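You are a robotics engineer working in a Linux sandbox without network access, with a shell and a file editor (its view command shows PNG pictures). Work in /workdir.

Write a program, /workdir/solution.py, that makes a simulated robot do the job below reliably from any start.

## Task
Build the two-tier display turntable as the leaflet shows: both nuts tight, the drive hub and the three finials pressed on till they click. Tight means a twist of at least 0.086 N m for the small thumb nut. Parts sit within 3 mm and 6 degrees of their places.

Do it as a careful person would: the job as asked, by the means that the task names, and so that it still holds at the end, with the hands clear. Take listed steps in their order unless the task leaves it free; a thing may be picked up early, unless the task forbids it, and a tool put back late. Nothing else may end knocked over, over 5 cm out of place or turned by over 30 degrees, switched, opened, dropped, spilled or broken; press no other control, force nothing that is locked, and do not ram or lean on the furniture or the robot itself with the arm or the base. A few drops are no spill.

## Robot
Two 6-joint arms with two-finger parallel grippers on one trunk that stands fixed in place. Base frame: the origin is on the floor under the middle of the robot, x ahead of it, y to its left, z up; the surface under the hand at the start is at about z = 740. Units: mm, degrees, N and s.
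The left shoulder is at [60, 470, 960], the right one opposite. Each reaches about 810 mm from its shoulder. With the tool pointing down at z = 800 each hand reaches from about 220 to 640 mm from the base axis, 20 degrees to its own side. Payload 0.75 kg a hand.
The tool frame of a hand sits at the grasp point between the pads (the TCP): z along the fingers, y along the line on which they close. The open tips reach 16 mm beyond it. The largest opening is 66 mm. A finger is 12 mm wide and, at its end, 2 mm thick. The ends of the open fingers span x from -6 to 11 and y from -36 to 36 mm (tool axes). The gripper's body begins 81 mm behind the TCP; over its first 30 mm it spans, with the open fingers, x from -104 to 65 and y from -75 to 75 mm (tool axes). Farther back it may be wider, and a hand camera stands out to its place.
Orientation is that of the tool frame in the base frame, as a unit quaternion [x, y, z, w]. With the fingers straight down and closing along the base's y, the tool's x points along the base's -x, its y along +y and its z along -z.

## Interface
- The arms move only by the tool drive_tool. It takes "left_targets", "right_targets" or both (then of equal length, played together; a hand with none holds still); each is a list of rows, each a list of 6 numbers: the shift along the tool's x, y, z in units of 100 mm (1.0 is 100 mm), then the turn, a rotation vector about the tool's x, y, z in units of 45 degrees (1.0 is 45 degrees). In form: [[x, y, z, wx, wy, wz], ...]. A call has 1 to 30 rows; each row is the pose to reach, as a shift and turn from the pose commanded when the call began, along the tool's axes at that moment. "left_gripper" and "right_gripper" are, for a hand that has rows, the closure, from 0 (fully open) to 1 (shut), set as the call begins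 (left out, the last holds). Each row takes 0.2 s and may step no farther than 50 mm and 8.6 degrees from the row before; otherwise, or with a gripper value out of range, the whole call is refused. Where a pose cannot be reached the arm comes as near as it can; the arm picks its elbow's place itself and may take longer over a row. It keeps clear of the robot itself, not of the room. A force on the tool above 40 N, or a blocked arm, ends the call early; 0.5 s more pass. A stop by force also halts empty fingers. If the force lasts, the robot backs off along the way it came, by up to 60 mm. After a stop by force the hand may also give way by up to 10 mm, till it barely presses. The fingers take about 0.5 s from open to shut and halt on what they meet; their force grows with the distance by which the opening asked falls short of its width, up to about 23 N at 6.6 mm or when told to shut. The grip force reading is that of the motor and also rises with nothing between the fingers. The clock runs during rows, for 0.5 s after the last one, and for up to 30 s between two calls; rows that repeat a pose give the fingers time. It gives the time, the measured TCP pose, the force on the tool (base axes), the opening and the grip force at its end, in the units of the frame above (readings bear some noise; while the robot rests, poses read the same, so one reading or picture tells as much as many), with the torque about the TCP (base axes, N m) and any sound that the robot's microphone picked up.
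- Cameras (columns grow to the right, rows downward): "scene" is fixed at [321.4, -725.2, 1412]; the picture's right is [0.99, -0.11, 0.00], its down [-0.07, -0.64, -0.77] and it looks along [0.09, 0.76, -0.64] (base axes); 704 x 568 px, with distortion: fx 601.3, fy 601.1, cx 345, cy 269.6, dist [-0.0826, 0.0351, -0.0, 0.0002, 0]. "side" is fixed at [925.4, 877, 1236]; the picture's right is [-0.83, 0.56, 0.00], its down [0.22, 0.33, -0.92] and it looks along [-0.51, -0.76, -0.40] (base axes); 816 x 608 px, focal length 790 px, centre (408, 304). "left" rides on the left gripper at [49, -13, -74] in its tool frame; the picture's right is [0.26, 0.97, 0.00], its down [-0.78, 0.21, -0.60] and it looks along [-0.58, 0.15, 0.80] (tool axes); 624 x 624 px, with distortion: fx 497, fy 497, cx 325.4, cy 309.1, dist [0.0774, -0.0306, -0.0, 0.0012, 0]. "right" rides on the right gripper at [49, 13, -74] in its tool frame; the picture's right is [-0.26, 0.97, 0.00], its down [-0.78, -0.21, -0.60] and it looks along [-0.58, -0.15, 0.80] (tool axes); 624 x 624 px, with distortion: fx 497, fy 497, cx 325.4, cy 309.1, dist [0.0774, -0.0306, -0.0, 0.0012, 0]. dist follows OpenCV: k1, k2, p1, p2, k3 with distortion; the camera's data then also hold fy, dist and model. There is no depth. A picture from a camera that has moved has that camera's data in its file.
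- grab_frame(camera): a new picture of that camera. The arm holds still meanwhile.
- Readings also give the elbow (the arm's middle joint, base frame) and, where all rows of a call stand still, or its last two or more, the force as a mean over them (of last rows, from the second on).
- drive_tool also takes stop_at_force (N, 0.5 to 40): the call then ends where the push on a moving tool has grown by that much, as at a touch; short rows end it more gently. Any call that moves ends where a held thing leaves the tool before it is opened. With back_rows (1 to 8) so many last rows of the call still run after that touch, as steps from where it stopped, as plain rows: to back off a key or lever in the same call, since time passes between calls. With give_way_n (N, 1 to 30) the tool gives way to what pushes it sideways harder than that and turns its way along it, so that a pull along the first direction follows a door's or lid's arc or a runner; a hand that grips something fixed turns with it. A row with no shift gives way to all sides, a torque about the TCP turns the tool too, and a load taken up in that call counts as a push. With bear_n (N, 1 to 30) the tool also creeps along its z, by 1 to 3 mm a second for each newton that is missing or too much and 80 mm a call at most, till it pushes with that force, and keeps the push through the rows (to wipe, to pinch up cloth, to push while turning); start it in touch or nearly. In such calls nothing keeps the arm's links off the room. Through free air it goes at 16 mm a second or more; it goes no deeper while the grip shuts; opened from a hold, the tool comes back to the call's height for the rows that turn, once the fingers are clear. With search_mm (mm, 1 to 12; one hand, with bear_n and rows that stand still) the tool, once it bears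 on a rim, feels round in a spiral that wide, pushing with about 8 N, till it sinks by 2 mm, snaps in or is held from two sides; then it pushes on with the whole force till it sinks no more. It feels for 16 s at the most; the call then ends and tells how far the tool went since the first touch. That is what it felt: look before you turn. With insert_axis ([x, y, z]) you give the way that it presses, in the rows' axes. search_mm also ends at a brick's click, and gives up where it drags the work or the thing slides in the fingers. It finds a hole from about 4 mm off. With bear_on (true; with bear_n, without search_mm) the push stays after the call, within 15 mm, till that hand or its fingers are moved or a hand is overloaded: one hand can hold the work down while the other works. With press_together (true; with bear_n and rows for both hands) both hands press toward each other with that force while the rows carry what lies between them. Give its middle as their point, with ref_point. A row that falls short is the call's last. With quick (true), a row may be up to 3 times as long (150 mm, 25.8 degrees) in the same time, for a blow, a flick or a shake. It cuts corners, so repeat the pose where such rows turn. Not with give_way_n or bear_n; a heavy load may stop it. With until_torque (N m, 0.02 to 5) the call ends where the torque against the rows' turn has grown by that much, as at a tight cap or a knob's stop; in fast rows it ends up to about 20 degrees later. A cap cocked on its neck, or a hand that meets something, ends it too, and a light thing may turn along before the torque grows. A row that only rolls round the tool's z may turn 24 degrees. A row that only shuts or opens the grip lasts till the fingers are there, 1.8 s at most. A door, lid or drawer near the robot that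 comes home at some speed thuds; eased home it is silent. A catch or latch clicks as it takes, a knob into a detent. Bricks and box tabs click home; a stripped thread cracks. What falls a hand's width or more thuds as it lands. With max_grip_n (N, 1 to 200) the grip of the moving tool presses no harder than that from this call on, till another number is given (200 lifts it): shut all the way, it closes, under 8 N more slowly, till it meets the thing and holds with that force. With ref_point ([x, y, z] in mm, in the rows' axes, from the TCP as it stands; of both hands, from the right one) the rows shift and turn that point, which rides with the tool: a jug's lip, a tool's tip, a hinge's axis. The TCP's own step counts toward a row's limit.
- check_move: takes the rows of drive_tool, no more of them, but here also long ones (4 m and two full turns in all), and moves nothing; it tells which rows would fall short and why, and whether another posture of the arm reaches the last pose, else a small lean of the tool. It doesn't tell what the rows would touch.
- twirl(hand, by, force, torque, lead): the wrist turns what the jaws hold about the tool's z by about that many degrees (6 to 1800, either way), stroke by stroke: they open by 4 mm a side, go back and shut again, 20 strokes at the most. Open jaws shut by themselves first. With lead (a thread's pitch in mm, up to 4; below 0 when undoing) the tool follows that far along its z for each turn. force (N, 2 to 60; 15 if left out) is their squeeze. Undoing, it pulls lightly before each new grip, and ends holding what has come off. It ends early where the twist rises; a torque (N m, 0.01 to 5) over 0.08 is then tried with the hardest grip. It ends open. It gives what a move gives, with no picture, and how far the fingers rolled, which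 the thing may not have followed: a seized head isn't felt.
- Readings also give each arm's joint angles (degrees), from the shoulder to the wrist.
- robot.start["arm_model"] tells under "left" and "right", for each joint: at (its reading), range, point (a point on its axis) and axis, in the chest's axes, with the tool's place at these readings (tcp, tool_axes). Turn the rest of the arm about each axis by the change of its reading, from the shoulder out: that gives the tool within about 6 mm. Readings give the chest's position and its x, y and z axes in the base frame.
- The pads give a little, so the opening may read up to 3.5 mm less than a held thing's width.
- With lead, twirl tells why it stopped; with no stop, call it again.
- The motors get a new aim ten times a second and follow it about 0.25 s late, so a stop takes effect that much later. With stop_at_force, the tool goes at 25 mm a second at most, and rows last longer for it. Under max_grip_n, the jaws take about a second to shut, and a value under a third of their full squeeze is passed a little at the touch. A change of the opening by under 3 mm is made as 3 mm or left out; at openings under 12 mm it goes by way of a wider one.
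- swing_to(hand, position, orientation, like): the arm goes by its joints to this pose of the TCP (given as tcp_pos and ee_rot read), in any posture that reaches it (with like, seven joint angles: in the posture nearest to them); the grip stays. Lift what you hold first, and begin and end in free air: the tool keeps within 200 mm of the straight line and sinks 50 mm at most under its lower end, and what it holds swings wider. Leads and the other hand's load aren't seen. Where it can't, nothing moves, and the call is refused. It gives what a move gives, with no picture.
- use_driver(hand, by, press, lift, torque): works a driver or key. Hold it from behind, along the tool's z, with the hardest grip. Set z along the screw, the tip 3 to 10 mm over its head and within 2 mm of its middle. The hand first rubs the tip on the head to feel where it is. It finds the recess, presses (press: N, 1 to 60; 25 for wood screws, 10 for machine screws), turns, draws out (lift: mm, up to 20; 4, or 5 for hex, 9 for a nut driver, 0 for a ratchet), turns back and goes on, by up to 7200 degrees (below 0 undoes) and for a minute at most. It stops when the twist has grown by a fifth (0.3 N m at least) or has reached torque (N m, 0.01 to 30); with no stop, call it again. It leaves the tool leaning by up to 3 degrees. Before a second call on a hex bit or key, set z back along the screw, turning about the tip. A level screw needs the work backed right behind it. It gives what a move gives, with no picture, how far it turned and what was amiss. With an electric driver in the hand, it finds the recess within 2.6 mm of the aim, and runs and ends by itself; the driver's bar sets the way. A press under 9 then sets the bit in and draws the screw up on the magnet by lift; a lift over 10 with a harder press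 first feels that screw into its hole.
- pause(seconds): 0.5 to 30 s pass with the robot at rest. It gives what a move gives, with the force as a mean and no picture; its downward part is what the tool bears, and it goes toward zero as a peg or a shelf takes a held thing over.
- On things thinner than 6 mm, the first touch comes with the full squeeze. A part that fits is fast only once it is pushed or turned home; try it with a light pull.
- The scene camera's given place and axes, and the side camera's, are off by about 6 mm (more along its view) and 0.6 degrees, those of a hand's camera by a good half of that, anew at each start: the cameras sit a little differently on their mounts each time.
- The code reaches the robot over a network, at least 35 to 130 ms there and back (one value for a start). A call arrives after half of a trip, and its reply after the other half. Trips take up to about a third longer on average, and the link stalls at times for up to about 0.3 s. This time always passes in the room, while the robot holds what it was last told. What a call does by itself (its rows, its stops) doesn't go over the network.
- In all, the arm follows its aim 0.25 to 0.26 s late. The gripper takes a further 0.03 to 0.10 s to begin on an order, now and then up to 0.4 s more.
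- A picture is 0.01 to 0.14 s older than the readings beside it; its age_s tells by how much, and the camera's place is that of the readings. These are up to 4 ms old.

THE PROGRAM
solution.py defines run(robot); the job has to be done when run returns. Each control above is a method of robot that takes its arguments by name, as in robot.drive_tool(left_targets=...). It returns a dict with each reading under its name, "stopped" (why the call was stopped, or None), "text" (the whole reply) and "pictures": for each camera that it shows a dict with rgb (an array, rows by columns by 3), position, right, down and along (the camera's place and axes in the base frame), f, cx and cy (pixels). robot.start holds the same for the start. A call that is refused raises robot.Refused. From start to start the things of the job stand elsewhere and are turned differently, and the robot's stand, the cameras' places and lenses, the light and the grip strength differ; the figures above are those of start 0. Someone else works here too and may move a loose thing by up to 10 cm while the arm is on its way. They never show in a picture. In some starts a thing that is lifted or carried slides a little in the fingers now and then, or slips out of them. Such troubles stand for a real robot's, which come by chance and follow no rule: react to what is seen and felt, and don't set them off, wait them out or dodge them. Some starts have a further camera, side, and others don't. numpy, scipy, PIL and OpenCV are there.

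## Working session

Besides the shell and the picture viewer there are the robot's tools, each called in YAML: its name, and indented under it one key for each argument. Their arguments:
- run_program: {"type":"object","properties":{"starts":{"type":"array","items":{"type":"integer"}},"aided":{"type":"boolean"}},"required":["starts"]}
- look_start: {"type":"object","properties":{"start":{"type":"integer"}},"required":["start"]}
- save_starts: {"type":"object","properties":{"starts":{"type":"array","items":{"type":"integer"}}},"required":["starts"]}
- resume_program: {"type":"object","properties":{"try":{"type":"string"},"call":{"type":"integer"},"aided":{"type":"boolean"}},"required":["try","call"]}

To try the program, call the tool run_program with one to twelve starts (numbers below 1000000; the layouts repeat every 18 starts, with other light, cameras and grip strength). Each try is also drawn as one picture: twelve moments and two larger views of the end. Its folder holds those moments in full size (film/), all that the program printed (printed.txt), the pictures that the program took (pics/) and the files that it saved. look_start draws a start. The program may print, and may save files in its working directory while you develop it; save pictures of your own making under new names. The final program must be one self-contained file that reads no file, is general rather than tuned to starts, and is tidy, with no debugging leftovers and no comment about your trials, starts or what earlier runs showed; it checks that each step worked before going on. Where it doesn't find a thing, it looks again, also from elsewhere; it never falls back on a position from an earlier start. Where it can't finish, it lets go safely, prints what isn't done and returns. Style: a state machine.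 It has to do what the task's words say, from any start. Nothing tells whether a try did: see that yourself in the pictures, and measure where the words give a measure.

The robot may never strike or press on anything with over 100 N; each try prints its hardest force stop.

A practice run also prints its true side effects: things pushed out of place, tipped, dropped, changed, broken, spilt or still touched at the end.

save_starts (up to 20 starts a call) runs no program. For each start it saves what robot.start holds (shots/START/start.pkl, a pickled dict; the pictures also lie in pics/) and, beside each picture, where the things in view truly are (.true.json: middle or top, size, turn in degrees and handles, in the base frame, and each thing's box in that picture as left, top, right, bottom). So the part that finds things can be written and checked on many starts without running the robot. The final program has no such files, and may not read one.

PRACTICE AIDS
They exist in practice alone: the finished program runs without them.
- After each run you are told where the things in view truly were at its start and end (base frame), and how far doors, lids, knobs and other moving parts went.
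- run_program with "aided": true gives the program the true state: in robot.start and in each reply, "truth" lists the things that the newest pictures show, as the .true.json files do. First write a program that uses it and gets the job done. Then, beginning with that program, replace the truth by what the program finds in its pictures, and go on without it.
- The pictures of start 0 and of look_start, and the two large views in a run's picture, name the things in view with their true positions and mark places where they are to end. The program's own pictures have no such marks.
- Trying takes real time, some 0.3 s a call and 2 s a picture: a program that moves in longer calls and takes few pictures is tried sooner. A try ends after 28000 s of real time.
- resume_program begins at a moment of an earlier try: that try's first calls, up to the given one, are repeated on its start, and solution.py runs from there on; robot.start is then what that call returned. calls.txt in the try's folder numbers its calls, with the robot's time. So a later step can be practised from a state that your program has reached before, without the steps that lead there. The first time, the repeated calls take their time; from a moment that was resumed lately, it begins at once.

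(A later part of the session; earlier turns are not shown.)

View /workdir/dev/v/a.png

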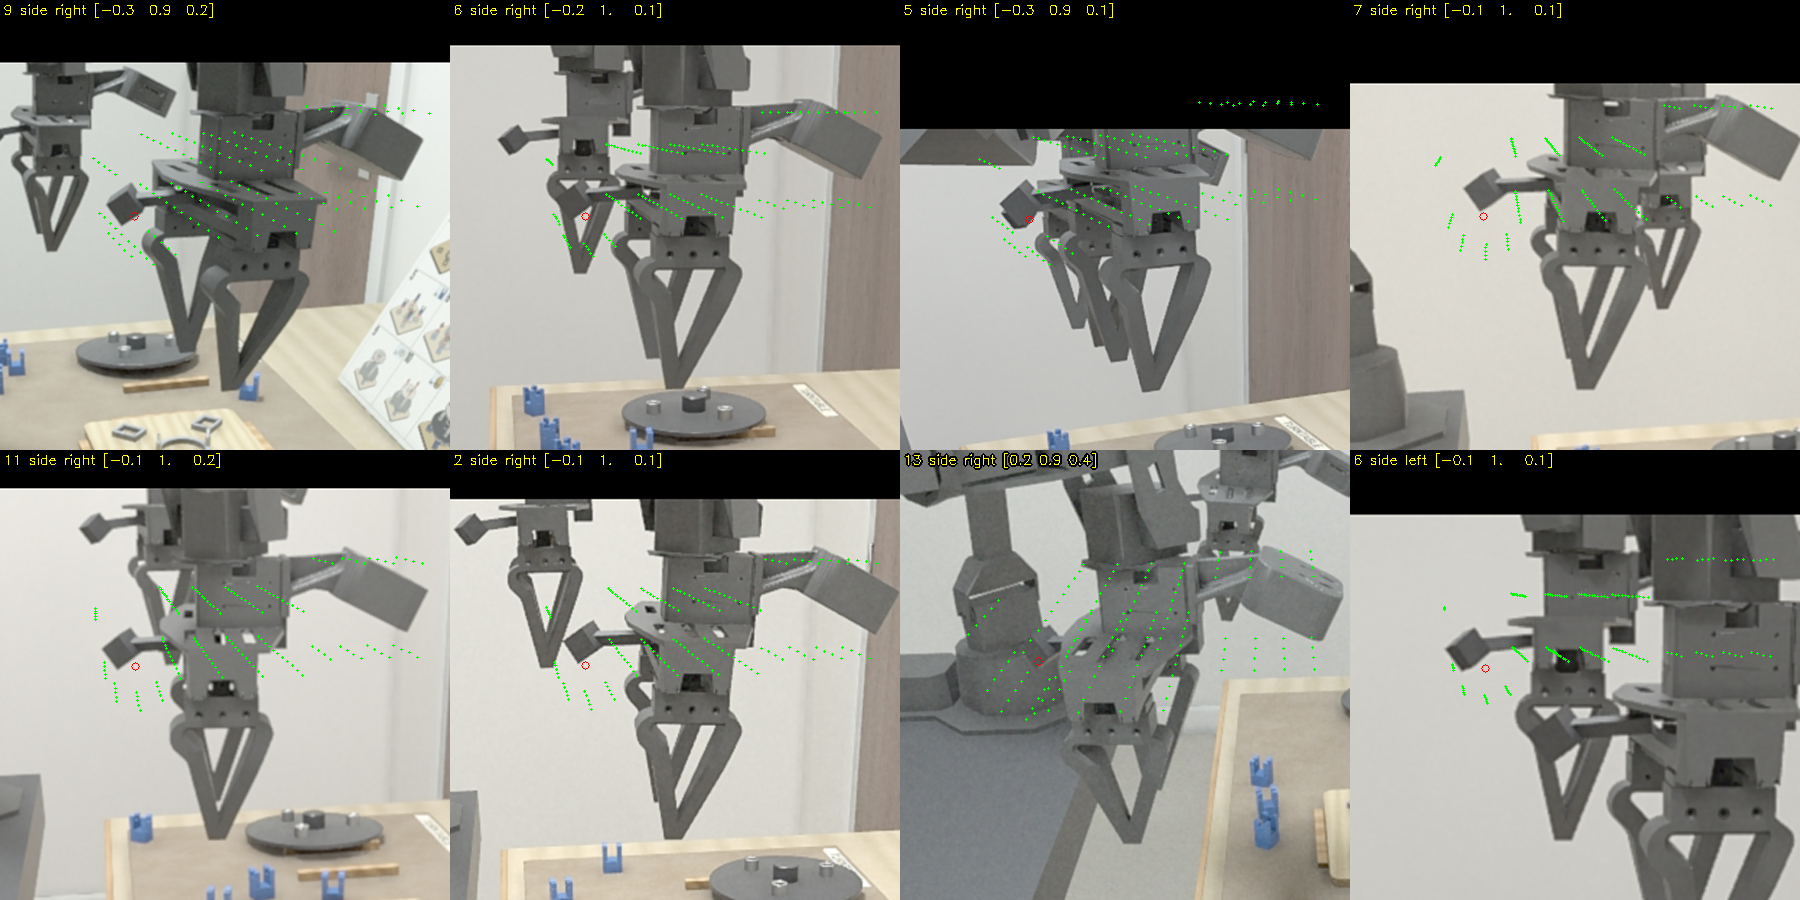

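```bash
cd /workdir; wc -l src/*.py dev/*.py; cat src/a_geom.py src/b_shape.py
```

```text
   107 src/a_geom.py
   127 src/b_shape.py
   255 src/c_view.py
   263 src/d_parts.py
    56 src/devlog.py
    72 src/e_chain.py
   220 src/f_arm.py
   125 src/g_world.py
   145 src/h_find.py
   132 src/i_spot.py
     1 src/j_job.py
   112 src/j_scene.py
   123 src/k_plan.py
   107 src/m_job.py
    14 dev/an1.py
     9 dev/an10.py
    25 dev/an11.py
     9 dev/an12.py
    25 dev/an13.py
    17 dev/an2.py
    13 dev/an3.py
    36 dev/an4.py
    16 dev/an5.py
    11 dev/an6.py
    17 dev/an7.py
    21 dev/an8.py
    17 dev/an9.py
    51 dev/base.py
    13 dev/c2.py
    26 dev/cal1.py
    11 dev/cam.py
    68 dev/d.py
    63 dev/fing.py
    27 dev/fing2.py
     7 dev/head.py
    70 dev/kin.py
    15 dev/mont.py
    17 dev/p1.py
    93 dev/parts.py
    10 dev/pm.py
    26 dev/s1.py
     6 dev/sol_dev.py
    29 dev/t.py
     5 dev/v1.py
    10 dev/v2.py
    12 dev/v3.py
    13 dev/v4.py
    16 dev/v5.py
  2663 total
from copy import copy
from functools import lru_cache

import cv2
import numpy as np
from scipy.optimize import least_squares, linear_sum_assignment
from scipy.spatial import ConvexHull, KDTree
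from scipy.spatial.transform import Rotation
from devlog import log, keep, trace, checkpoint  # dev

# ---------------------------------------------------------------------------
# Poses are 4 x 4 matrices. Lengths are in mm, angles in degrees.
# ---------------------------------------------------------------------------

UP = np.array([0.0, 0.0, 1.0])


def unit(v):
    v = np.asarray(v, float)
    return v / np.maximum(np.linalg.norm(v, axis=-1, keepdims=True), 1e-12)


def norm(v):
    return float(np.linalg.norm(v))


def wrap(angle, period=360.0):
    return (angle + period / 2) % period - period / 2


def heading(v):
    return float(np.degrees(np.arctan2(v[1], v[0])))


def angle_between(a, b):
    return float(np.degrees(np.arccos(np.clip(unit(a) @ unit(b), -1, 1))))


def shift(x=0.0, y=0.0, z=0.0):
    pose = np.eye(4)
    pose[:3, 3] = x, y, z
    return pose


def turn(vector):
    """The pose that turns by a rotation vector."""
    pose = np.eye(4)
    pose[:3, :3] = cv2.Rodrigues(np.radians(np.array(vector, float)))[0]
    return pose


def axis_turn(i, angle):
    c, s = np.cos(np.radians(angle)), np.sin(np.radians(angle))
    j, k = (i + 1) % 3, (i + 2) % 3
    pose = np.zeros(np.shape(angle) + (4, 4))
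    pose[..., j, j], pose[..., j, k], pose[..., k, j], pose[..., k, k] = c, -s, s, c
    pose[..., i, i] = pose[..., 3, 3] = 1
    return pose


def rx(angle):
    return axis_turn(0, angle)


def ry(angle):
    return axis_turn(1, angle)


def rz(angle):
    return axis_turn(2, angle)


def inv(pose):
    return np.linalg.inv(pose)


def apply(pose, points):
    return np.asarray(points, float) @ pose[:3, :3].T + pose[:3, 3]


def to_pose(twist):
    pose = turn(twist[3:6])
    pose[:3, 3] = twist[:3]
    return pose


def to_twist(pose):
    return np.concatenate([pose[..., :3, 3], Rotation.from_matrix(pose[..., :3, :3]).as_rotvec(degrees=True)], -1)


def placed(pose, position):
    """The same orientation at another position."""
    out = pose.copy()
    out[:3, 3] = position
    return out


def blend(a, b, s):
    return a @ to_pose(s * to_twist(inv(a) @ b))


def swing(a, b):
    """The least turn that takes direction a to direction b."""
    axis = np.cross(unit(a), unit(b))
    if norm(axis) < 1e-9:
        axis = np.cross(unit(a), [0.6, 0.8, 0.01])
    return turn(unit(axis) * angle_between(a, b))
from a_geom import *  # dev

# ---------------------------------------------------------------------------
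# Shapes: convex solids that hide things, and edges that show in pictures
# ---------------------------------------------------------------------------


class Shape:
    """A union of convex solids with sampled edges."""

    def __init__(self, spacing=1.5):
        self.spacing = spacing
        self.solids, self.colours, self.lines, self.cones, self.balls = [], [], [], [], []

    def solid(self, corners, colour=None):
        self.solids.append(np.asarray(corners, float))
        self.colours.append(colour)

    def curve(self, points, tangents, crease=False):
        self.lines.append(np.c_[points, unit(tangents), np.full(len(points), crease)])

    def count(self, length):
        return max(1, int(round(length / self.spacing)))

    def line(self, a, b, crease=False):
        a, b = np.asarray(a, float), np.asarray(b, float)
        n = self.count(norm(b - a))
        s = (np.arange(n)[:, None] + 0.5) / n
        self.curve(a + s * (b - a), np.tile(b - a, (n, 1)), crease)

    def circle(self, r, z, at=np.eye(4), start=0.0, end=360.0):
        n = self.count(max(r, 3.5) * np.radians(end - start))
        a = np.radians(start + (end - start) * (np.arange(n) + 0.5) / n)
        c, s = np.cos(a), np.sin(a)
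        self.curve(apply(at, np.c_[r * c, r * s, np.full(n, z)]), np.c_[-s, c, 0 * a] @ at[:3, :3].T)

    def prism(self, outline, z0, z1, colour=None, at=np.eye(4), edges=True):
        low, high = (apply(at, np.c_[outline, np.full(len(outline), z)]) for z in (z0, z1))
        self.solid(np.r_[low, high], colour)
        for i in range(len(low) if edges else 0):
            for a, b in ((low[i - 1], low[i]), (high[i - 1], high[i]), (low[i], high[i])):
                self.line(a, b, True)

    def box(self, x0, x1, y0, y1, z0, z1, colour=None, at=np.eye(4), edges=True):
        self.prism([(x0, y0), (x1, y0), (x1, y1), (x0, y1)], z0, z1, colour, at, edges)

    def lathe(self, profile, colour=None, at=np.eye(4), rims=None):
        """A convex body of revolution from (radius, z) pairs; rims are those that show as circles."""
        sides = 12 if max(r for r, _ in profile) < 20 else 32
        a = np.arange(sides) * 2 * np.pi / sides
        rings = [np.c_[r * np.cos(a), r * np.sin(a), np.full(sides, z)] for r, z in profile]
        self.solid(apply(at, np.concatenate(rings)), colour)
        for i in range(len(profile)) if rims is None else rims:
            self.circle(*profile[i], at)
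        for (r0, z0), (r1, z1) in zip(profile, profile[1:]):
            n = self.count(np.hypot(r1 - r0, z1 - z0))
            for s in (np.arange(n) + 0.5) / n:
                centre = apply(at, [0, 0, z0 + s * (z1 - z0)])
                self.cones.append(np.r_[centre, at[:3, 2], r0 + s * (r1 - r0), (r1 - r0) / (z1 - z0)])

    def ball(self, r, z, colour=None):
        a, b = np.meshgrid(np.radians(np.arange(0, 360, 30)), np.radians([-60, -30, 0, 30, 60]))
        points = np.c_[(np.cos(a) * np.cos(b)).ravel(), (np.sin(a) * np.cos(b)).ravel(), np.sin(b).ravel()]
        self.solid(r * np.r_[points, [UP, -UP]] + z * UP, colour)
        self.balls.append((r, z * UP))

    def close(self):
        """Works out the solids' faces and drops the edges that are buried or flush."""
        faces = [np.unique(ConvexHull(s).equations.round(4), axis=0) for s in self.solids]
        self.faces = np.concatenate(faces).astype(np.float32)
        self.first = np.cumsum([0] + [len(f) for f in faces[:-1]])
        self.corners = np.concatenate(self.solids)
        self.centre = (self.corners.min(0) + self.corners.max(0)) / 2
        self.radius = np.linalg.norm(self.corners - self.centre, axis=1).max()
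        painted = np.concatenate([s for s, colour in zip(self.solids, self.colours) if colour] or self.solids)
        self.painted = (painted.min(0) + painted.max(0)) / 2
        self.cones = np.reshape(self.cones, (-1, 8))
        lines = np.concatenate(self.lines) if self.lines else np.zeros((0, 7))
        u = unit(np.cross(lines[:, 3:6], [0.31, 0.55, 0.77]))
        v = np.cross(lines[:, 3:6], u)
        probes = [lines[:, :3] + 0.2 * (u * np.cos(a) + v * np.sin(a)) for a in np.arange(12) * np.pi / 6]
        filled = sum((self.clearance(p) < 0).astype(int) for p in probes)
        self.kept = (lines[:, 6] == 0) | ((filled != 6) & (filled < 12))
        self.edges = lines[self.kept, :6]
        return self

    def clearance(self, points):
        """About how far each point lies outside the shape (below 0: inside)."""
        d = points @ self.faces[:, :3].T + self.faces[:, 3]
        return np.maximum.reduceat(d, self.first, axis=1).min(1)

    def outline(self, eye):
        """Points and tangents of all edges, with the outlines of round solids as seen from eye."""
        centre, axis, r, slope = self.cones[:, :3], self.cones[:, 3:6], self.cones[:, 6], self.cones[:, 7]
        height = ((eye - centre) * axis).sum(1)
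        aside = eye - centre - height[:, None] * axis
        cos = (r + slope * height) / np.maximum(np.linalg.norm(aside, axis=1), 1e-6)
        sin = np.sqrt(np.maximum(1 - cos**2, 0))
        parts, real = [self.edges], [np.ones(len(self.edges), bool)]
        for side in (-1, 1):
            out = unit(aside) * cos[:, None] + side * np.cross(axis, unit(aside)) * sin[:, None]
            parts.append(np.c_[centre + r[:, None] * out, unit(axis + slope[:, None] * out)])
            real.append(np.abs(cos) < 0.999)
        for r, centre in self.balls:
            a = np.arange(40) * np.pi / 20
            lean = r / norm(eye - centre)
            axes = swing(UP, eye - centre)[:3, :3].T
            out = np.c_[np.sqrt(1 - lean**2) * np.c_[np.cos(a), np.sin(a)], lean + 0 * a] @ axes
            parts.append(np.c_[centre + r * out, np.c_[-np.sin(a), np.cos(a), 0 * a] @ axes])
            real.append(np.ones(len(a), bool))
        edges = np.concatenate(parts)
        return edges[:, :3], edges[:, 3:], np.concatenate(real)

    def cast(self, eye, rays, shrink=0.0):
        """For unit rays from eye: the distance to the first solid (inf: none) and that solid's number."""
        distance, which = np.full(len(rays), np.inf), np.zeros(len(rays), int)
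        to_centre = self.centre - eye
        near = to_centre @ to_centre - (rays @ to_centre)**2 < self.radius**2
        if near.any():
            slope = rays[near].astype(np.float32) @ self.faces[:, :3].T
            slope[slope == 0] = 1e-9
            t = -(self.faces[:, :3] @ eye + self.faces[:, 3] + shrink).astype(np.float32) / slope
            enter = np.maximum.reduceat(np.where(slope < 0, t, -np.inf), self.first, axis=1)
            leave = np.minimum.reduceat(np.where(slope > 0, t, np.inf), self.first, axis=1)
            enter[(enter >= leave) | (leave <= 0)] = np.inf
            distance[near], which[near] = enter.min(1), enter.argmin(1)
        return distance, which
```

```bash
cd /workdir; cat src/c_view.py src/d_parts.py
```

```text
from b_shape import *  # dev

# ---------------------------------------------------------------------------
# Pictures, and fitting shapes to their edges
# ---------------------------------------------------------------------------

OPPONENT = np.float32([[1 / 3, 1 / 3, 1 / 3], [0.9, -0.9, 0], [0.45, 0.45, -0.9]])


def sample(image, uv):
    """Bilinear samples of an image at an array (n, m, 2) of pixels."""
    return cv2.remap(image, np.ascontiguousarray(uv, np.float32), None, cv2.INTER_LINEAR,
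                     borderMode=cv2.BORDER_REPLICATE)


class View:
    """An undistorted picture with the camera's pose and the things that may hide others in it."""

    def __init__(self, picture, pose=None, balance=np.ones(3)):
        self.f, self.middle = picture['f'], np.array([picture['cx'], picture['cy']], float)
        lens = np.array([[self.f, 0, picture['cx']], [0, picture.get('fy', self.f), picture['cy']], [0, 0, 1]])
        pinhole = lens.copy()
        pinhole[1, 1] = self.f
        self.size = np.array(picture['rgb'].shape[1::-1])
        maps = cv2.initUndistortRectifyMap(lens, np.array(picture.get('dist', np.zeros(5)), float), None,
                                           pinhole, tuple(self.size), cv2.CV_32FC1)
        rgb = cv2.remap(np.float32(picture['rgb']), *maps, cv2.INTER_CUBIC, borderMode=cv2.BORDER_REPLICATE)
        self.valid = cv2.erode(np.uint8((maps[0] > 0) & (maps[0] < self.size[0] - 1) & (maps[1] > 0)
                                        & (maps[1] < self.size[1] - 1)), np.ones((7, 7)), borderValue=0)
        self.rgb = cv2.GaussianBlur(np.clip(rgb, 0, 255), (0, 0), 0.6)
        self.balance = np.float32(balance)
        self.lab = cv2.transform(self.rgb, OPPONENT)
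        self.given = np.eye(4)
        self.given[:3] = np.c_[picture['right'], picture['down'], picture['along'], picture['position']]
        self.given = to_pose(to_twist(self.given))
        self.pose = self.given if pose is None else pose
        self.blockers, self.maps = [], {}

    def project(self, points):
        local = apply(inv(self.pose), points)
        return self.middle + self.f * local[..., :2] / np.maximum(local[..., 2:], 1e-3)

    def rays(self, uv):
        uv = np.asarray(uv, float)
        flat = np.concatenate([(uv - self.middle) / self.f, np.ones(uv.shape[:-1] + (1,))], -1)
        return unit(flat) @ self.pose[:3, :3].T

    def on_level(self, uv, z):
        rays = self.rays(uv)
        return self.pose[:3, 3] + rays * (z - self.pose[2, 3]) / np.minimum(rays[..., 2:], -1e-3)

    def shows(self, uv, mask=None):
        pixel = np.clip(np.round(uv), 0, self.size - 1).astype(int)
        return (self.valid if mask is None else mask)[pixel[..., 1], pixel[..., 0]] > 0

    def uncovered(self, bodies=(), margin=4):
        """A mask of the pixels that show neither the fingers nor any of some (shape, pose) pairs."""
        mask = self.valid.copy()
        for shape, pose in self.blockers + list(bodies):
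            for solid in shape.solids:
                corners = apply(pose, solid)
                if apply(inv(self.pose), corners)[:, 2].min() > 1:
                    cv2.fillConvexPoly(mask, cv2.convexHull(np.int32(self.project(corners).clip(-9999, 9999))), 0)
        return cv2.erode(mask, np.ones((2 * margin + 1,) * 2))

    def bare_of_fingers(self, uv):
        if 'scene' not in self.maps:
            self.maps['scene'] = self.uncovered()
        return self.shows(uv, self.maps['scene'])

    def scale_at(self, point):
        """Pixels for each mm at a point."""
        return self.f / max(apply(inv(self.pose), point)[2], 20)

    def shrunk(self, factor):
        if factor > 0.8:
            return self
        small = copy(self)
        small.rgb, small.lab, small.valid = (cv2.resize(image, None, None, factor, factor, cv2.INTER_AREA)
                                             for image in (self.rgb, self.lab, self.valid))
        small.f, small.middle = self.f * factor, (self.middle + 0.5) * factor - 0.5
        small.size, small.maps = np.array(small.valid.shape[::-1]), {}
        small.valid[[0, -1]] = small.valid[:, [0, -1]] = 0
        return small

    def colour(self, name):
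        """How much each pixel looks like the named colour, from 0 to 1."""
        if name not in self.maps:
            self.maps[name] = np.float32(colour_likeness(name, self.rgb * self.balance))
        return self.maps[name]

    def depth(self, rays, things, margin=0.0):
        """The distance along each ray to the nearest of some (shape, pose) pairs."""
        nearest = np.full(len(rays), np.inf)
        for shape, pose in things:
            eye = apply(inv(pose), self.pose[:3, 3])
            nearest = np.minimum(nearest, shape.cast(eye, rays @ pose[:3, :3], -margin)[0])
        return nearest

    def sees(self, points, others=()):
        offset = np.atleast_2d(points) - self.pose[:3, 3]
        clear = self.depth(unit(offset), self.blockers + list(others)) > np.linalg.norm(offset, axis=1)
        return clear & self.shows(self.project(np.atleast_2d(points)))

    def edges(self, shape, pose, others=(), margin=0.8):
        """The visible edge samples of a shape: points, tangents, and the colours left and right of them."""
        eye = apply(inv(pose), self.pose[:3, 3])
        points, tangents, keep = shape.outline(eye)
        rays, reach = unit(points - eye), np.linalg.norm(points - eye, axis=1)
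        aside = np.cross(rays, tangents)
        keep &= (np.linalg.norm(aside, axis=1) > 0.25) & self.shows(self.project(apply(pose, points)))
        index = np.flatnonzero(keep)
        index = index[shape.cast(eye, rays[index], 0.06)[0] > reach[index] - 0.1]
        hidden = self.depth(rays[index] @ pose[:3, :3].T, self.blockers + list(others), margin)
        index = index[hidden > reach[index] + 0.5]
        names = np.array(shape.colours + [None], object)
        sides = []
        for side in (-1, 1):
            step = side * unit(aside[index]) * (2.0 / self.f + 0.25 / reach[index, None])
            distance, which = shape.cast(eye, unit(rays[index] + step))
            sides.append(names[np.where(np.isfinite(distance), which, -1)])
        return Edges(points[index], tangents[index], sides, index)

    def locate(self, edges, pose):
        """Pixels of edge samples, and the edges' normals there."""
        points = apply(pose, edges.points)
        uv = self.project(points)
        along = unit(self.project(points + 0.1 * edges.tangents @ pose[:3, :3].T) - uv)
        return uv, np.c_[-along[:, 1], along[:, 0]]

    def profiles(self, edges, uv, normal, reach):
        """Edge strength and quality along each normal, at whole pixels from -reach to reach."""
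        steps = np.arange(-reach - 3, reach + 4)
        grid = uv[:, None] + steps[:, None] * normal[:, None]
        along = normal[:, None, ::-1] * [1.3, -1.3]
        lab = (sample(self.lab, grid) + sample(self.lab, grid + along) + sample(self.lab, grid - along)) / 3
        strength = np.linalg.norm(lab[:, 4:-2] - lab[:, 2:-4], axis=2)
        contrast = strength / (lab[:, 3:-3, 0] + 30)
        quality = contrast**2 / (contrast**2 + 0.07**2)
        for name, sign in edges.signs.items():
            rows = sign != 0
            like = sample(self.colour(name), grid[rows])
            rise = (like[:, 6:] - like[:, :-6]) * sign[rows, None]
            quality[rows] *= 0.25 + 0.75 * np.clip(rise * 1.6, 0, 1)
        return strength, quality

    def match(self, edges, pose, spread):
        """For each sample the best edge near it: its pixel, the normal and how good it is."""
        uv, normal = self.locate(edges, pose)
        reach = int(np.ceil(2.5 * spread)) + 1
        strength, quality = self.profiles(edges, uv, normal, reach)
        before, here, after = strength[:, :-2], strength[:, 1:-1], strength[:, 2:]
        peak = (here >= before) & (here > after)
        offset = np.arange(1 - reach, reach) + peak * 0.5 * (after - before) / np.maximum(
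            2 * here - before - after, 1e-6)
        quality = quality[:, 1:-1] * peak
        best = (np.arange(len(uv)), np.argmax(quality * np.exp(-0.5 * (offset / spread)**2), axis=1))
        return uv + offset[best][:, None] * normal, normal, quality[best]

    def slide(self, shape, pose, reach, others=()):
        """Shifts a shape across the picture, by up to reach pixels, to where its edges fit best."""
        edges = self.edges(shape, pose, others)
        if len(edges.points) < 8:
            return pose, 0.0
        uv, normal = self.locate(edges, pose)
        offsets = np.arange(-reach, reach + 1, 2.0)
        moves = np.stack(np.meshgrid(offsets, offsets), -1).reshape(-1, 2)
        rows = np.arange(0, len(uv), len(uv) // 200 + 1)
        grid = uv[rows, None] + moves
        before, after = (grid + 2 * side * normal[rows, None] for side in (-1, 1))
        a, b = sample(self.lab, before), sample(self.lab, after)
        contrast = np.linalg.norm(b - a, axis=2) / (0.5 * (a + b)[..., 0] + 30)
        quality = contrast**2 / (contrast**2 + 0.12**2)
        for name, sign in edges.signs.items():
            sign = sign[rows]
            rise = sample(self.colour(name), after + normal[rows, None]) - sample(
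                self.colour(name), before - normal[rows, None])
            quality *= np.where(sign[:, None] != 0, 0.25 + 0.75 * np.clip(1.6 * rise * sign[:, None], 0, 1), 1)
        score = quality.mean(0)
        centre = apply(pose, edges.points.mean(0))
        offset = centre - self.pose[:3, 3]
        ray = self.rays(self.project(centre) + moves[score.argmax()])
        return shift(*(ray * norm(offset) - offset)) @ pose, float(score.max())

    def fit(self, shape, pose, stiffness, spreads=(4, 2, 1.2), others=(), prior=None):
        """Refines a shape's pose, which is held to the prior one with the given stiffness."""
        prior = pose if prior is None else prior
        if np.ndim(stiffness) == 1: stiffness = np.diag(1 / np.square(np.array(stiffness, float)))  # dev
        result = Fit(pose, 0.0, 0, stiffness)
        for i, spread in enumerate(spreads):
            if i in (0, len(spreads) - 1):
                edges = self.edges(shape, pose, others)
            if len(edges.points) < 8:
                return result
            target, normal, quality = self.match(edges, pose, spread)
            for _ in range(4):
                in_camera = inv(self.pose) @ pose
                x = apply(in_camera, edges.points)
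                miss = ((target - self.middle - self.f * x[:, :2] / x[:, 2:]) * normal).sum(1)
                push = np.c_[normal, -(normal * x[:, :2]).sum(1) / x[:, 2]] * self.f / x[:, 2:] @ in_camera[:3, :3]
                rows = np.c_[push, np.radians(np.cross(edges.points, push))]
                weight = quality / (1 + (miss / (0.5 * spread))**2)**2
                scale = 2.0 / (1 + weight.sum() / 60)
                information = scale * (rows.T * weight) @ rows + stiffness
                pull = scale * rows.T @ (weight * miss) - stiffness @ to_twist(inv(prior) @ pose)
                pose = pose @ to_pose(np.linalg.solve(information, pull))
        score = float(np.mean(quality * np.exp(-0.5 * (miss / 0.9)**2)))
        return Fit(pose, score, len(miss), information)


class Edges:
    """Edge samples of a shape in its own frame; signs tell on which side a colour lies."""

    def __init__(self, points, tangents, sides, index):
        self.points, self.tangents, self.index = points, tangents, index
        self.signs = {name: (sides[1] == name).astype(int) - (sides[0] == name)
                      for name in set(np.r_[sides[0], sides[1]]) if name}
        self.signs = {name: sign for name, sign in self.signs.items() if sign.any()}


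class Fit:
    """A fitted pose, the share of its edges that were found, their number, and the pose's information."""

    def __init__(self, pose, score, count, information):
        self.pose, self.score, self.count, self.information = pose, score, count, information
        self.rank = score


def doubt(pose, sigma, frame=np.eye(4)):
    """The stiffness that holds a pose within sigma, along and about the axes of a frame."""
    axes = np.kron(np.eye(2), frame[:3, :3].T @ pose[:3, :3])
    return axes.T @ np.diag(1 / np.square(np.array(sigma, float))) @ axes


def ramp(x, low, high):
    return np.clip((x - low) / (high - low), 0, 1)


def colour_likeness(name, rgb):
    r, g, b = (rgb[..., i] + 4 for i in range(3))
    if name == 'blue':
        return ramp(b / r, 1.25, 1.7)
    if name == 'green':
        return ramp(g / np.maximum(r, b), 1.12, 1.4)
    if name == 'red':
        return ramp(r / g, 1.5, 2.0) * ramp(b / g, 0.68, 0.82)
    if name == 'orange':
        return ramp(r / g, 1.45, 1.75) * ramp(b / g, 0.75, 0.62)
    if name == 'brass':
        return ramp(b / g, 0.66, 0.5) * ramp(r / g, 1.48, 1.33) * ramp(r / g, 0.85, 0.98)
    if name == 'black':
        return ramp(np.maximum(r, g), 95, 55)
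    if name == 'grey':
        return ramp(b / r, 0.8, 0.96)
    raise KeyError(name)
from c_view import *  # dev

# ---------------------------------------------------------------------------
# The kit: the shape of each part, how it can lie, and how it can be held
# ---------------------------------------------------------------------------

TABLE_TOP = 740.0
PLATE = 11.5
MOTOR_AT, STUD_SPAN, STUD_TOP = -14.05, 28.85, 30.15
SOCKET_RADIUS, PILLAR_RADIUS = 68.1, 52.1
TOOL_DOWN = np.diag([-1.0, 1.0, -1.0, 1.0])
TIP = np.array([2.6, 0.0, 16.0])


def polar(r, angle):
    return r * np.cos(np.radians(angle)), r * np.sin(np.radians(angle))


def base_shape():
    s, outline = Shape(2.5), []
    for k in range(4):
        corner = rz(90 * k) @ shift(82.7, 82.7)
        s.circle(12.3, 0, corner, 0, 90)
        s.line(*apply(rz(90 * k), [(95, -82.7, 0), (95, 82.7, 0)]))
        outline += [apply(corner, (*polar(12.3, a), 0))[:2] for a in (0, 30, 60, 90)]
    s.prism(outline, -PLATE, 0, edges=False)
    wall = [(0, 0), (0, 6.73), (4, 7.93), (4, 0), (1.2, 7.93)]
    for k in range(4):
        for i, (a, b) in enumerate([(12.4, 9.4), (9.4, 12.4)] * 2):
            at = rz(45 + 90 * k) @ shift(SOCKET_RADIUS) @ rz(90 * i)
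            s.solid(apply(at, [(a + x, side * (b + x), z) for x, z in wall for side in (-1, 1)]), 'grey')
            for x, z in wall[:4]:
                s.line(*apply(at, [(a + x, -b - x, z), (a + x, b + x, z)]))
            s.line(*apply(at, [(a + 4, b + 4, 0), (a + 4, b + 4, 7.93)]))
    at, angles = shift(0, MOTOR_AT), np.linspace(-52.7, 232.7, 13)
    for a, b in zip(angles, angles[1:]):
        s.prism([polar(25.85, a), polar(30.9, a), polar(30.9, b), polar(25.85, b)], 0, 7.7, 'grey', at, False)
    for z in (0, 7.7):
        for r in (25.3, 30.9):
            s.circle(r, z, at, angles[0], angles[-1])
        for a in angles[[0, -1]]:
            s.line(*apply(at, [(*polar(25.3, a), z), (*polar(30.9, a), z)]))
    for side in (-1, 1):
        s.lathe([(3.4, 0), (3.4, 18.64)], None, at @ shift(side * STUD_SPAN), [1])
        s.lathe([(2.03, 18.64), (2.03, 28.4), (1.0, STUD_TOP)], None, at @ shift(side * STUD_SPAN), [2])
    return s


def fence_shape():
    s = Shape()
    s.box(-108, 108, -108, 108, -PLATE, 0)
    return s


def motor_shape():
    s = Shape(2)
    s.lathe([(24.67, 0), (24.67, 18.74)], 'green')
    s.lathe([(19.7, 18.74), (19.7, 18.94)], rims=[1])
    ear = [(21, -8.7), (32.45, -5), (33.6, -2.5), (33.6, 2.5), (32.45, 5), (21, 8.7)]
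    for at in (rz(0), rz(180)):
        s.circle(2.24, 19, at @ shift(STUD_SPAN))
        s.prism(ear, 18.2, 19, None, at, False)
        for a, b in zip(ear, ear[1:]):
            s.line(*apply(at, [(*a, 19), (*b, 19)]))
    s.lathe([(4.56, 18.74), (4.56, 23.3)], None, shift(0, -MOTOR_AT))
    s.lathe([(3.03, 23.3), (3.03, 34.1), (2.3, 34.9)], None, shift(0, -MOTOR_AT), [1])
    s.box(-13.57, 13.57, -29.7, -21.5, 0.3, 18.4)
    s.box(-11.8, 11.8, -40.15, -29.7, 3.4, 17.7)
    for side in (-1, 1):
        s.box(side * 3.2, side * 8, -47.1, -40.15, 10.1, 10.9)
    return s


def nut_shape():
    s = Shape(1.0)
    s.lathe([(7.55, 0), (7.55, 11.8)], 'brass')
    for z in (0, 11.8):
        s.circle(2.33, z)
    return s


def hub_shape():
    s = Shape(1.2)
    s.lathe([(14.04, 0), (14.04, 9.35)], 'red')
    s.lathe([(5, 9.35), (5, 13.6), (4, 14.64)], 'red', rims=[0, 2])
    s.circle(3.2, 0)
    for k in range(3):
        rib = [(-3, 9.35), (3, 9.35), (3, 11.3), (0.86, 14.63), (-0.86, 14.63), (-3, 11.3)]
        s.prism(rib, 3, 13.8, 'red', rz(120 * k + 90) @ rx(90))
    return s


def fork_shape(block, slot, top, colour):
    """Two slotted walls that take a roller's axle, which lies along x."""
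    s = Shape(1.5)
    if block:
        s.box(-12, 12, -9, 9, 0, block, colour)
    for x in (-12, 6):
        s.box(x, x + 6, -9, 9, block, slot, colour)
        for side in (-1, 1):
            prong = np.array([(2.8, slot), (9, slot), (9, top), (4.8, top), (2.8, top - 2)]) * [side, 1]
            s.prism(prong, x, x + 6, colour, rz(90) @ rx(90))
    return s


def roller_shape(s, at=np.eye(4)):
    s.lathe([(10.9, -5), (12, -3.9), (12, 3.9), (10.9, 5)], 'orange', at, [0, 3])
    s.lathe([(8.85, -5.1), (8.85, 5.1)], None, at)
    s.lathe([(2.5, -11.6), (2.5, 11.6)], None, at)
    return s


def platter_shape():
    s = Shape(2.5)
    s.lathe([(90, 0), (90, 6)], 'grey')
    s.lathe([(15, 6), (15, 25.2)], 'grey')
    s.lathe([(16, -7), (16, 0)], 'grey', rims=[0])
    for k in range(3):
        at = rz(120 * k) @ shift(PILLAR_RADIUS)
        s.lathe([(8.94, 6), (8.94, 19.5)], 'grey', at, [1])
        s.circle(5, 19.5, at)
    return s


def pillar_shape(s):
    s.lathe([(4.5, 0), (4.5, 13.4)], rims=[0])
    s.lathe([(8, 13.4), (8, 63.2)], rims=[0])
    s.lathe([(8, 63.2), (8, 63.4)], 'grey', rims=[1])
    s.lathe([(3.95, 63.4), (3.95, 74.4), (2.5, 77.7)], 'grey', rims=[0, 2])
    return s


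def holder_shape():
    s = Shape(1.5)
    s.lathe([(12.4, 0), (12.4, 13)])
    return s


def cradle_shape():
    return fork_shape(0, 10.85, 18.4, None)


def tier_shape():
    s = Shape(2.5)
    s.lathe([(66, 0), (66, 4.9)], 'grey')
    s.lathe([(16, 4.9), (16, 19.7)], 'grey')
    for k in range(3):
        s.circle(4.35, 4.9, rz(120 * k) @ shift(PILLAR_RADIUS))
    return s


def finial_shape():
    s = Shape(1.0)
    s.lathe([(8.96, 0), (8.96, 10)], 'brass', rims=[0])
    s.ball(8.96, 10, 'brass')
    s.circle(4, 0)
    return s


def finger_solids(width):
    blade = [(8.38, 0.0, 15.76), (-1.37, -0.14, 15.41), (8.19, 1.56, 16.32), (-1.37, 1.5, 15.61),
             (14.46, 15.62, -15.27), (-21.68, 5.58, -40.1), (-22, 22, -40), (21, 5, -40), (19, 26, -40)]
    root = [(x, y, z) for x, z in ((20, -36), (27.5, -43), (29, -52), (20, -66), (-22, -66), (-24, -40))
            for y in (4, 28)]
    return [(np.array(solid) + [0, width / 2, 0]) * [1, side, 1] for side in (-1, 1) for solid in (blade, root)]


@lru_cache(maxsize=None)
def finger_shape(width):
    s = Shape()
    for k, solid in enumerate(finger_solids(width)):
        s.solid(solid, 'black')
        for a, b in ((0, 1), (1, 5), (2, 4)) if k % 2 == 0 else ():
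            s.line(solid[a], solid[b])
    return s.close()


@lru_cache(maxsize=None)
def hand_points(width):
    """Points on the finger tips, on the rest of the fingers, and on the gripper's body and cameras."""
    rings = []
    for s in (0, 0.05, 0.11, 0.18, 0.26, 0.36, 0.48, 0.62, 0.8, 1.0, 1.25):
        blade = finger_solids(width)[2]
        ring = blade[[0, 2, 3, 1]] * (1 - s) + blade[[7, 8, 6, 5]] * s
        ring[1, 1] += 4 * min(s, max(1 - s, 0))
        ring = np.concatenate([np.linspace(ring[i - 1], ring[i], 2 + int(4 * s), False) for i in range(4)])
        rings.append(np.r_[ring, ring * [1, -1, 1]])
    body = [(x, y, z) for x in (-30, -10, 10, 30) for y in np.arange(-75, 76, 15) for z in (-81, -111)]
    body += [(x, y, z) for x in (-104, -88, -72, -55) for y in (-25, -8, 8, 25) for z in (-81, -130)]
    body += [(49 + x, y, -74 + z) for x, z in ((17, 0), (12, 12), (0, 17), (-12, 12), (20, -30))
             for y in (-28, -14, 0, 14, 28)]
    return np.concatenate(rings[:5]), np.concatenate(rings[5:]), np.array(body, float)


class Grasp:
    """The tool's pose in a part's frame, and the part's width between the fingers."""

    def __init__(self, centre, closing, pitch, depth, width, cost=0.0):
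        self.pose = shift(*centre) @ rz(closing) @ ry(pitch) @ TOOL_DOWN @ shift(*(depth * UP - TIP))
        self.width, self.cost = width, cost

    def clears(self, shape):
        tips, fingers, body = (apply(self.pose, points) for points in hand_points(round(self.width + 2)))
        return shape.clearance(np.r_[tips, fingers]).min() > 0.3 and shape.clearance(body).min() > 6


def grasps(centre, closings, depths, width, steepest=180):
    pitches = [p for p in (*range(-45, 46, 5), *range(60, 301, 15)) if abs(wrap(p)) <= steepest]
    return [Grasp(centre, closing, pitch, depth, width, cost)
            for closing in closings for pitch in pitches for cost, depth in enumerate(depths)]


class Kind:
    """One kind of part. period is the turn about z that leaves it the same (0: any); flip is another such turn."""

    def __init__(self, name, shape, colour, period, rests=(), holds=(), flip=None, count=1, mass=0.02):
        self.name, self.shape, self.colour, self.period = name, shape.close(), colour, period
        self.count, self.mass = count, mass
        self.grasps = [grasp for grasp in holds if grasp.clears(shape)]
        self.rests = [shift(z=-apply(r, shape.corners)[:, 2].min()) @ r for r in (np.eye(4), *rests)]
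        self.flips = [np.eye(4)] + ([] if flip is None else [flip])
        self.symmetries = np.array([f @ rz(a) for f in self.flips for a in np.arange(0, 360, period or 15)])

    def nearest(self, pose, other):
        """Of the poses that look the same as pose, the one that is turned least from other."""
        options = []
        for flip in self.flips:
            m = (inv(pose @ flip) @ other)[:2, :2]
            angle = heading((m[0, 0] + m[1, 1], m[1, 0] - m[0, 1]))
            options.append(pose @ flip @ rz(angle - wrap(angle, self.period) if self.period else angle))
        return max(options, key=lambda option: (option[:3, :3] * other[:3, :3]).sum())

    def miss(self, pose, goal):
        """How far a pose is from a goal, in mm and in degrees."""
        pose, centre = self.nearest(pose, goal), self.shape.centre
        return norm(apply(pose, centre) - apply(goal, centre)), norm(to_twist(inv(goal) @ pose)[3:])


BASE = Kind('base', base_shape(), None, 360)
FENCE = Kind('fence', fence_shape(), None, 90)
CRADLE = Kind('cradle', cradle_shape(), None, 180)
HOLDER = Kind('holder', holder_shape(), None, 0)
MOTOR = Kind('motor', motor_shape(), 'green', 360, [rx(-162), ry(80), ry(-80), rx(-90)],
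             grasps((0, 0, 14), (52, -52, 128, -128), (4, 2), 49.3), mass=0.09)
NUT = Kind('nut', nut_shape(), 'brass', 0, [ry(90)], grasps((0, 0, 5.9), [0], (2.5, 1), 15.1),
           flip=shift(z=11.8) @ rx(180), count=2)
HUB = Kind('hub', hub_shape(), 'red', 120, [rx(180), ry(90)],
           grasps((0, 0, 5), range(0, 120, 15), (2.5, 1), 28.1))
BRACKET = Kind('bracket', fork_shape(15.8, 27.4, 35, 'blue'), 'blue', 180, [rx(90), ry(90), rx(180)],
               grasps((0, 0, 18), [90], (5, 2), 24) + grasps((0, 0, 14), [0], (3, 0), 18), count=4)
ROLLER = Kind('roller', roller_shape(Shape()), 'orange', 0, [ry(90), ry(38.5)], grasps((0, 0, 0), [0], (5, 3), 24),
              flip=rx(180), count=4)
PLATTER = Kind('platter', platter_shape(), 'grey', 120, [],
               grasps((0, 0, 14), range(0, 120, 15), (5, 2), 30, 45), mass=0.2)
PILLAR = Kind('pillar', pillar_shape(Shape()), 'grey', 0, [ry(90)], grasps((0, 0, 50), [0], (5,), 16), count=3)
TIER = Kind('tier', tier_shape(), 'grey', 120, [], grasps((0, 0, 11), range(0, 120, 15), (3.5, 1), 32, 45), mass=0.09)
FINIAL = Kind('finial', finial_shape(), 'brass', 0, [ry(90), rx(180)], grasps((0, 0, 6), [0], (3, 1), 17.9), count=3)
ROLLER.rests, PILLAR.rests = ROLLER.rests[1:], PILLAR.rests[1:]
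IN_CRADLE = shift(z=13.35) @ ry(90)
CRADLED = Kind('cradled', roller_shape(cradle_shape(), IN_CRADLE), 'orange', 180)
STANDING = Kind('standing', pillar_shape(holder_shape()), 'grey', 0)
SEATS = {ROLLER: (CRADLE, IN_CRADLE), PILLAR: (HOLDER, np.eye(4))}
SEATED = {CRADLED: ROLLER, STANDING: PILLAR}
```

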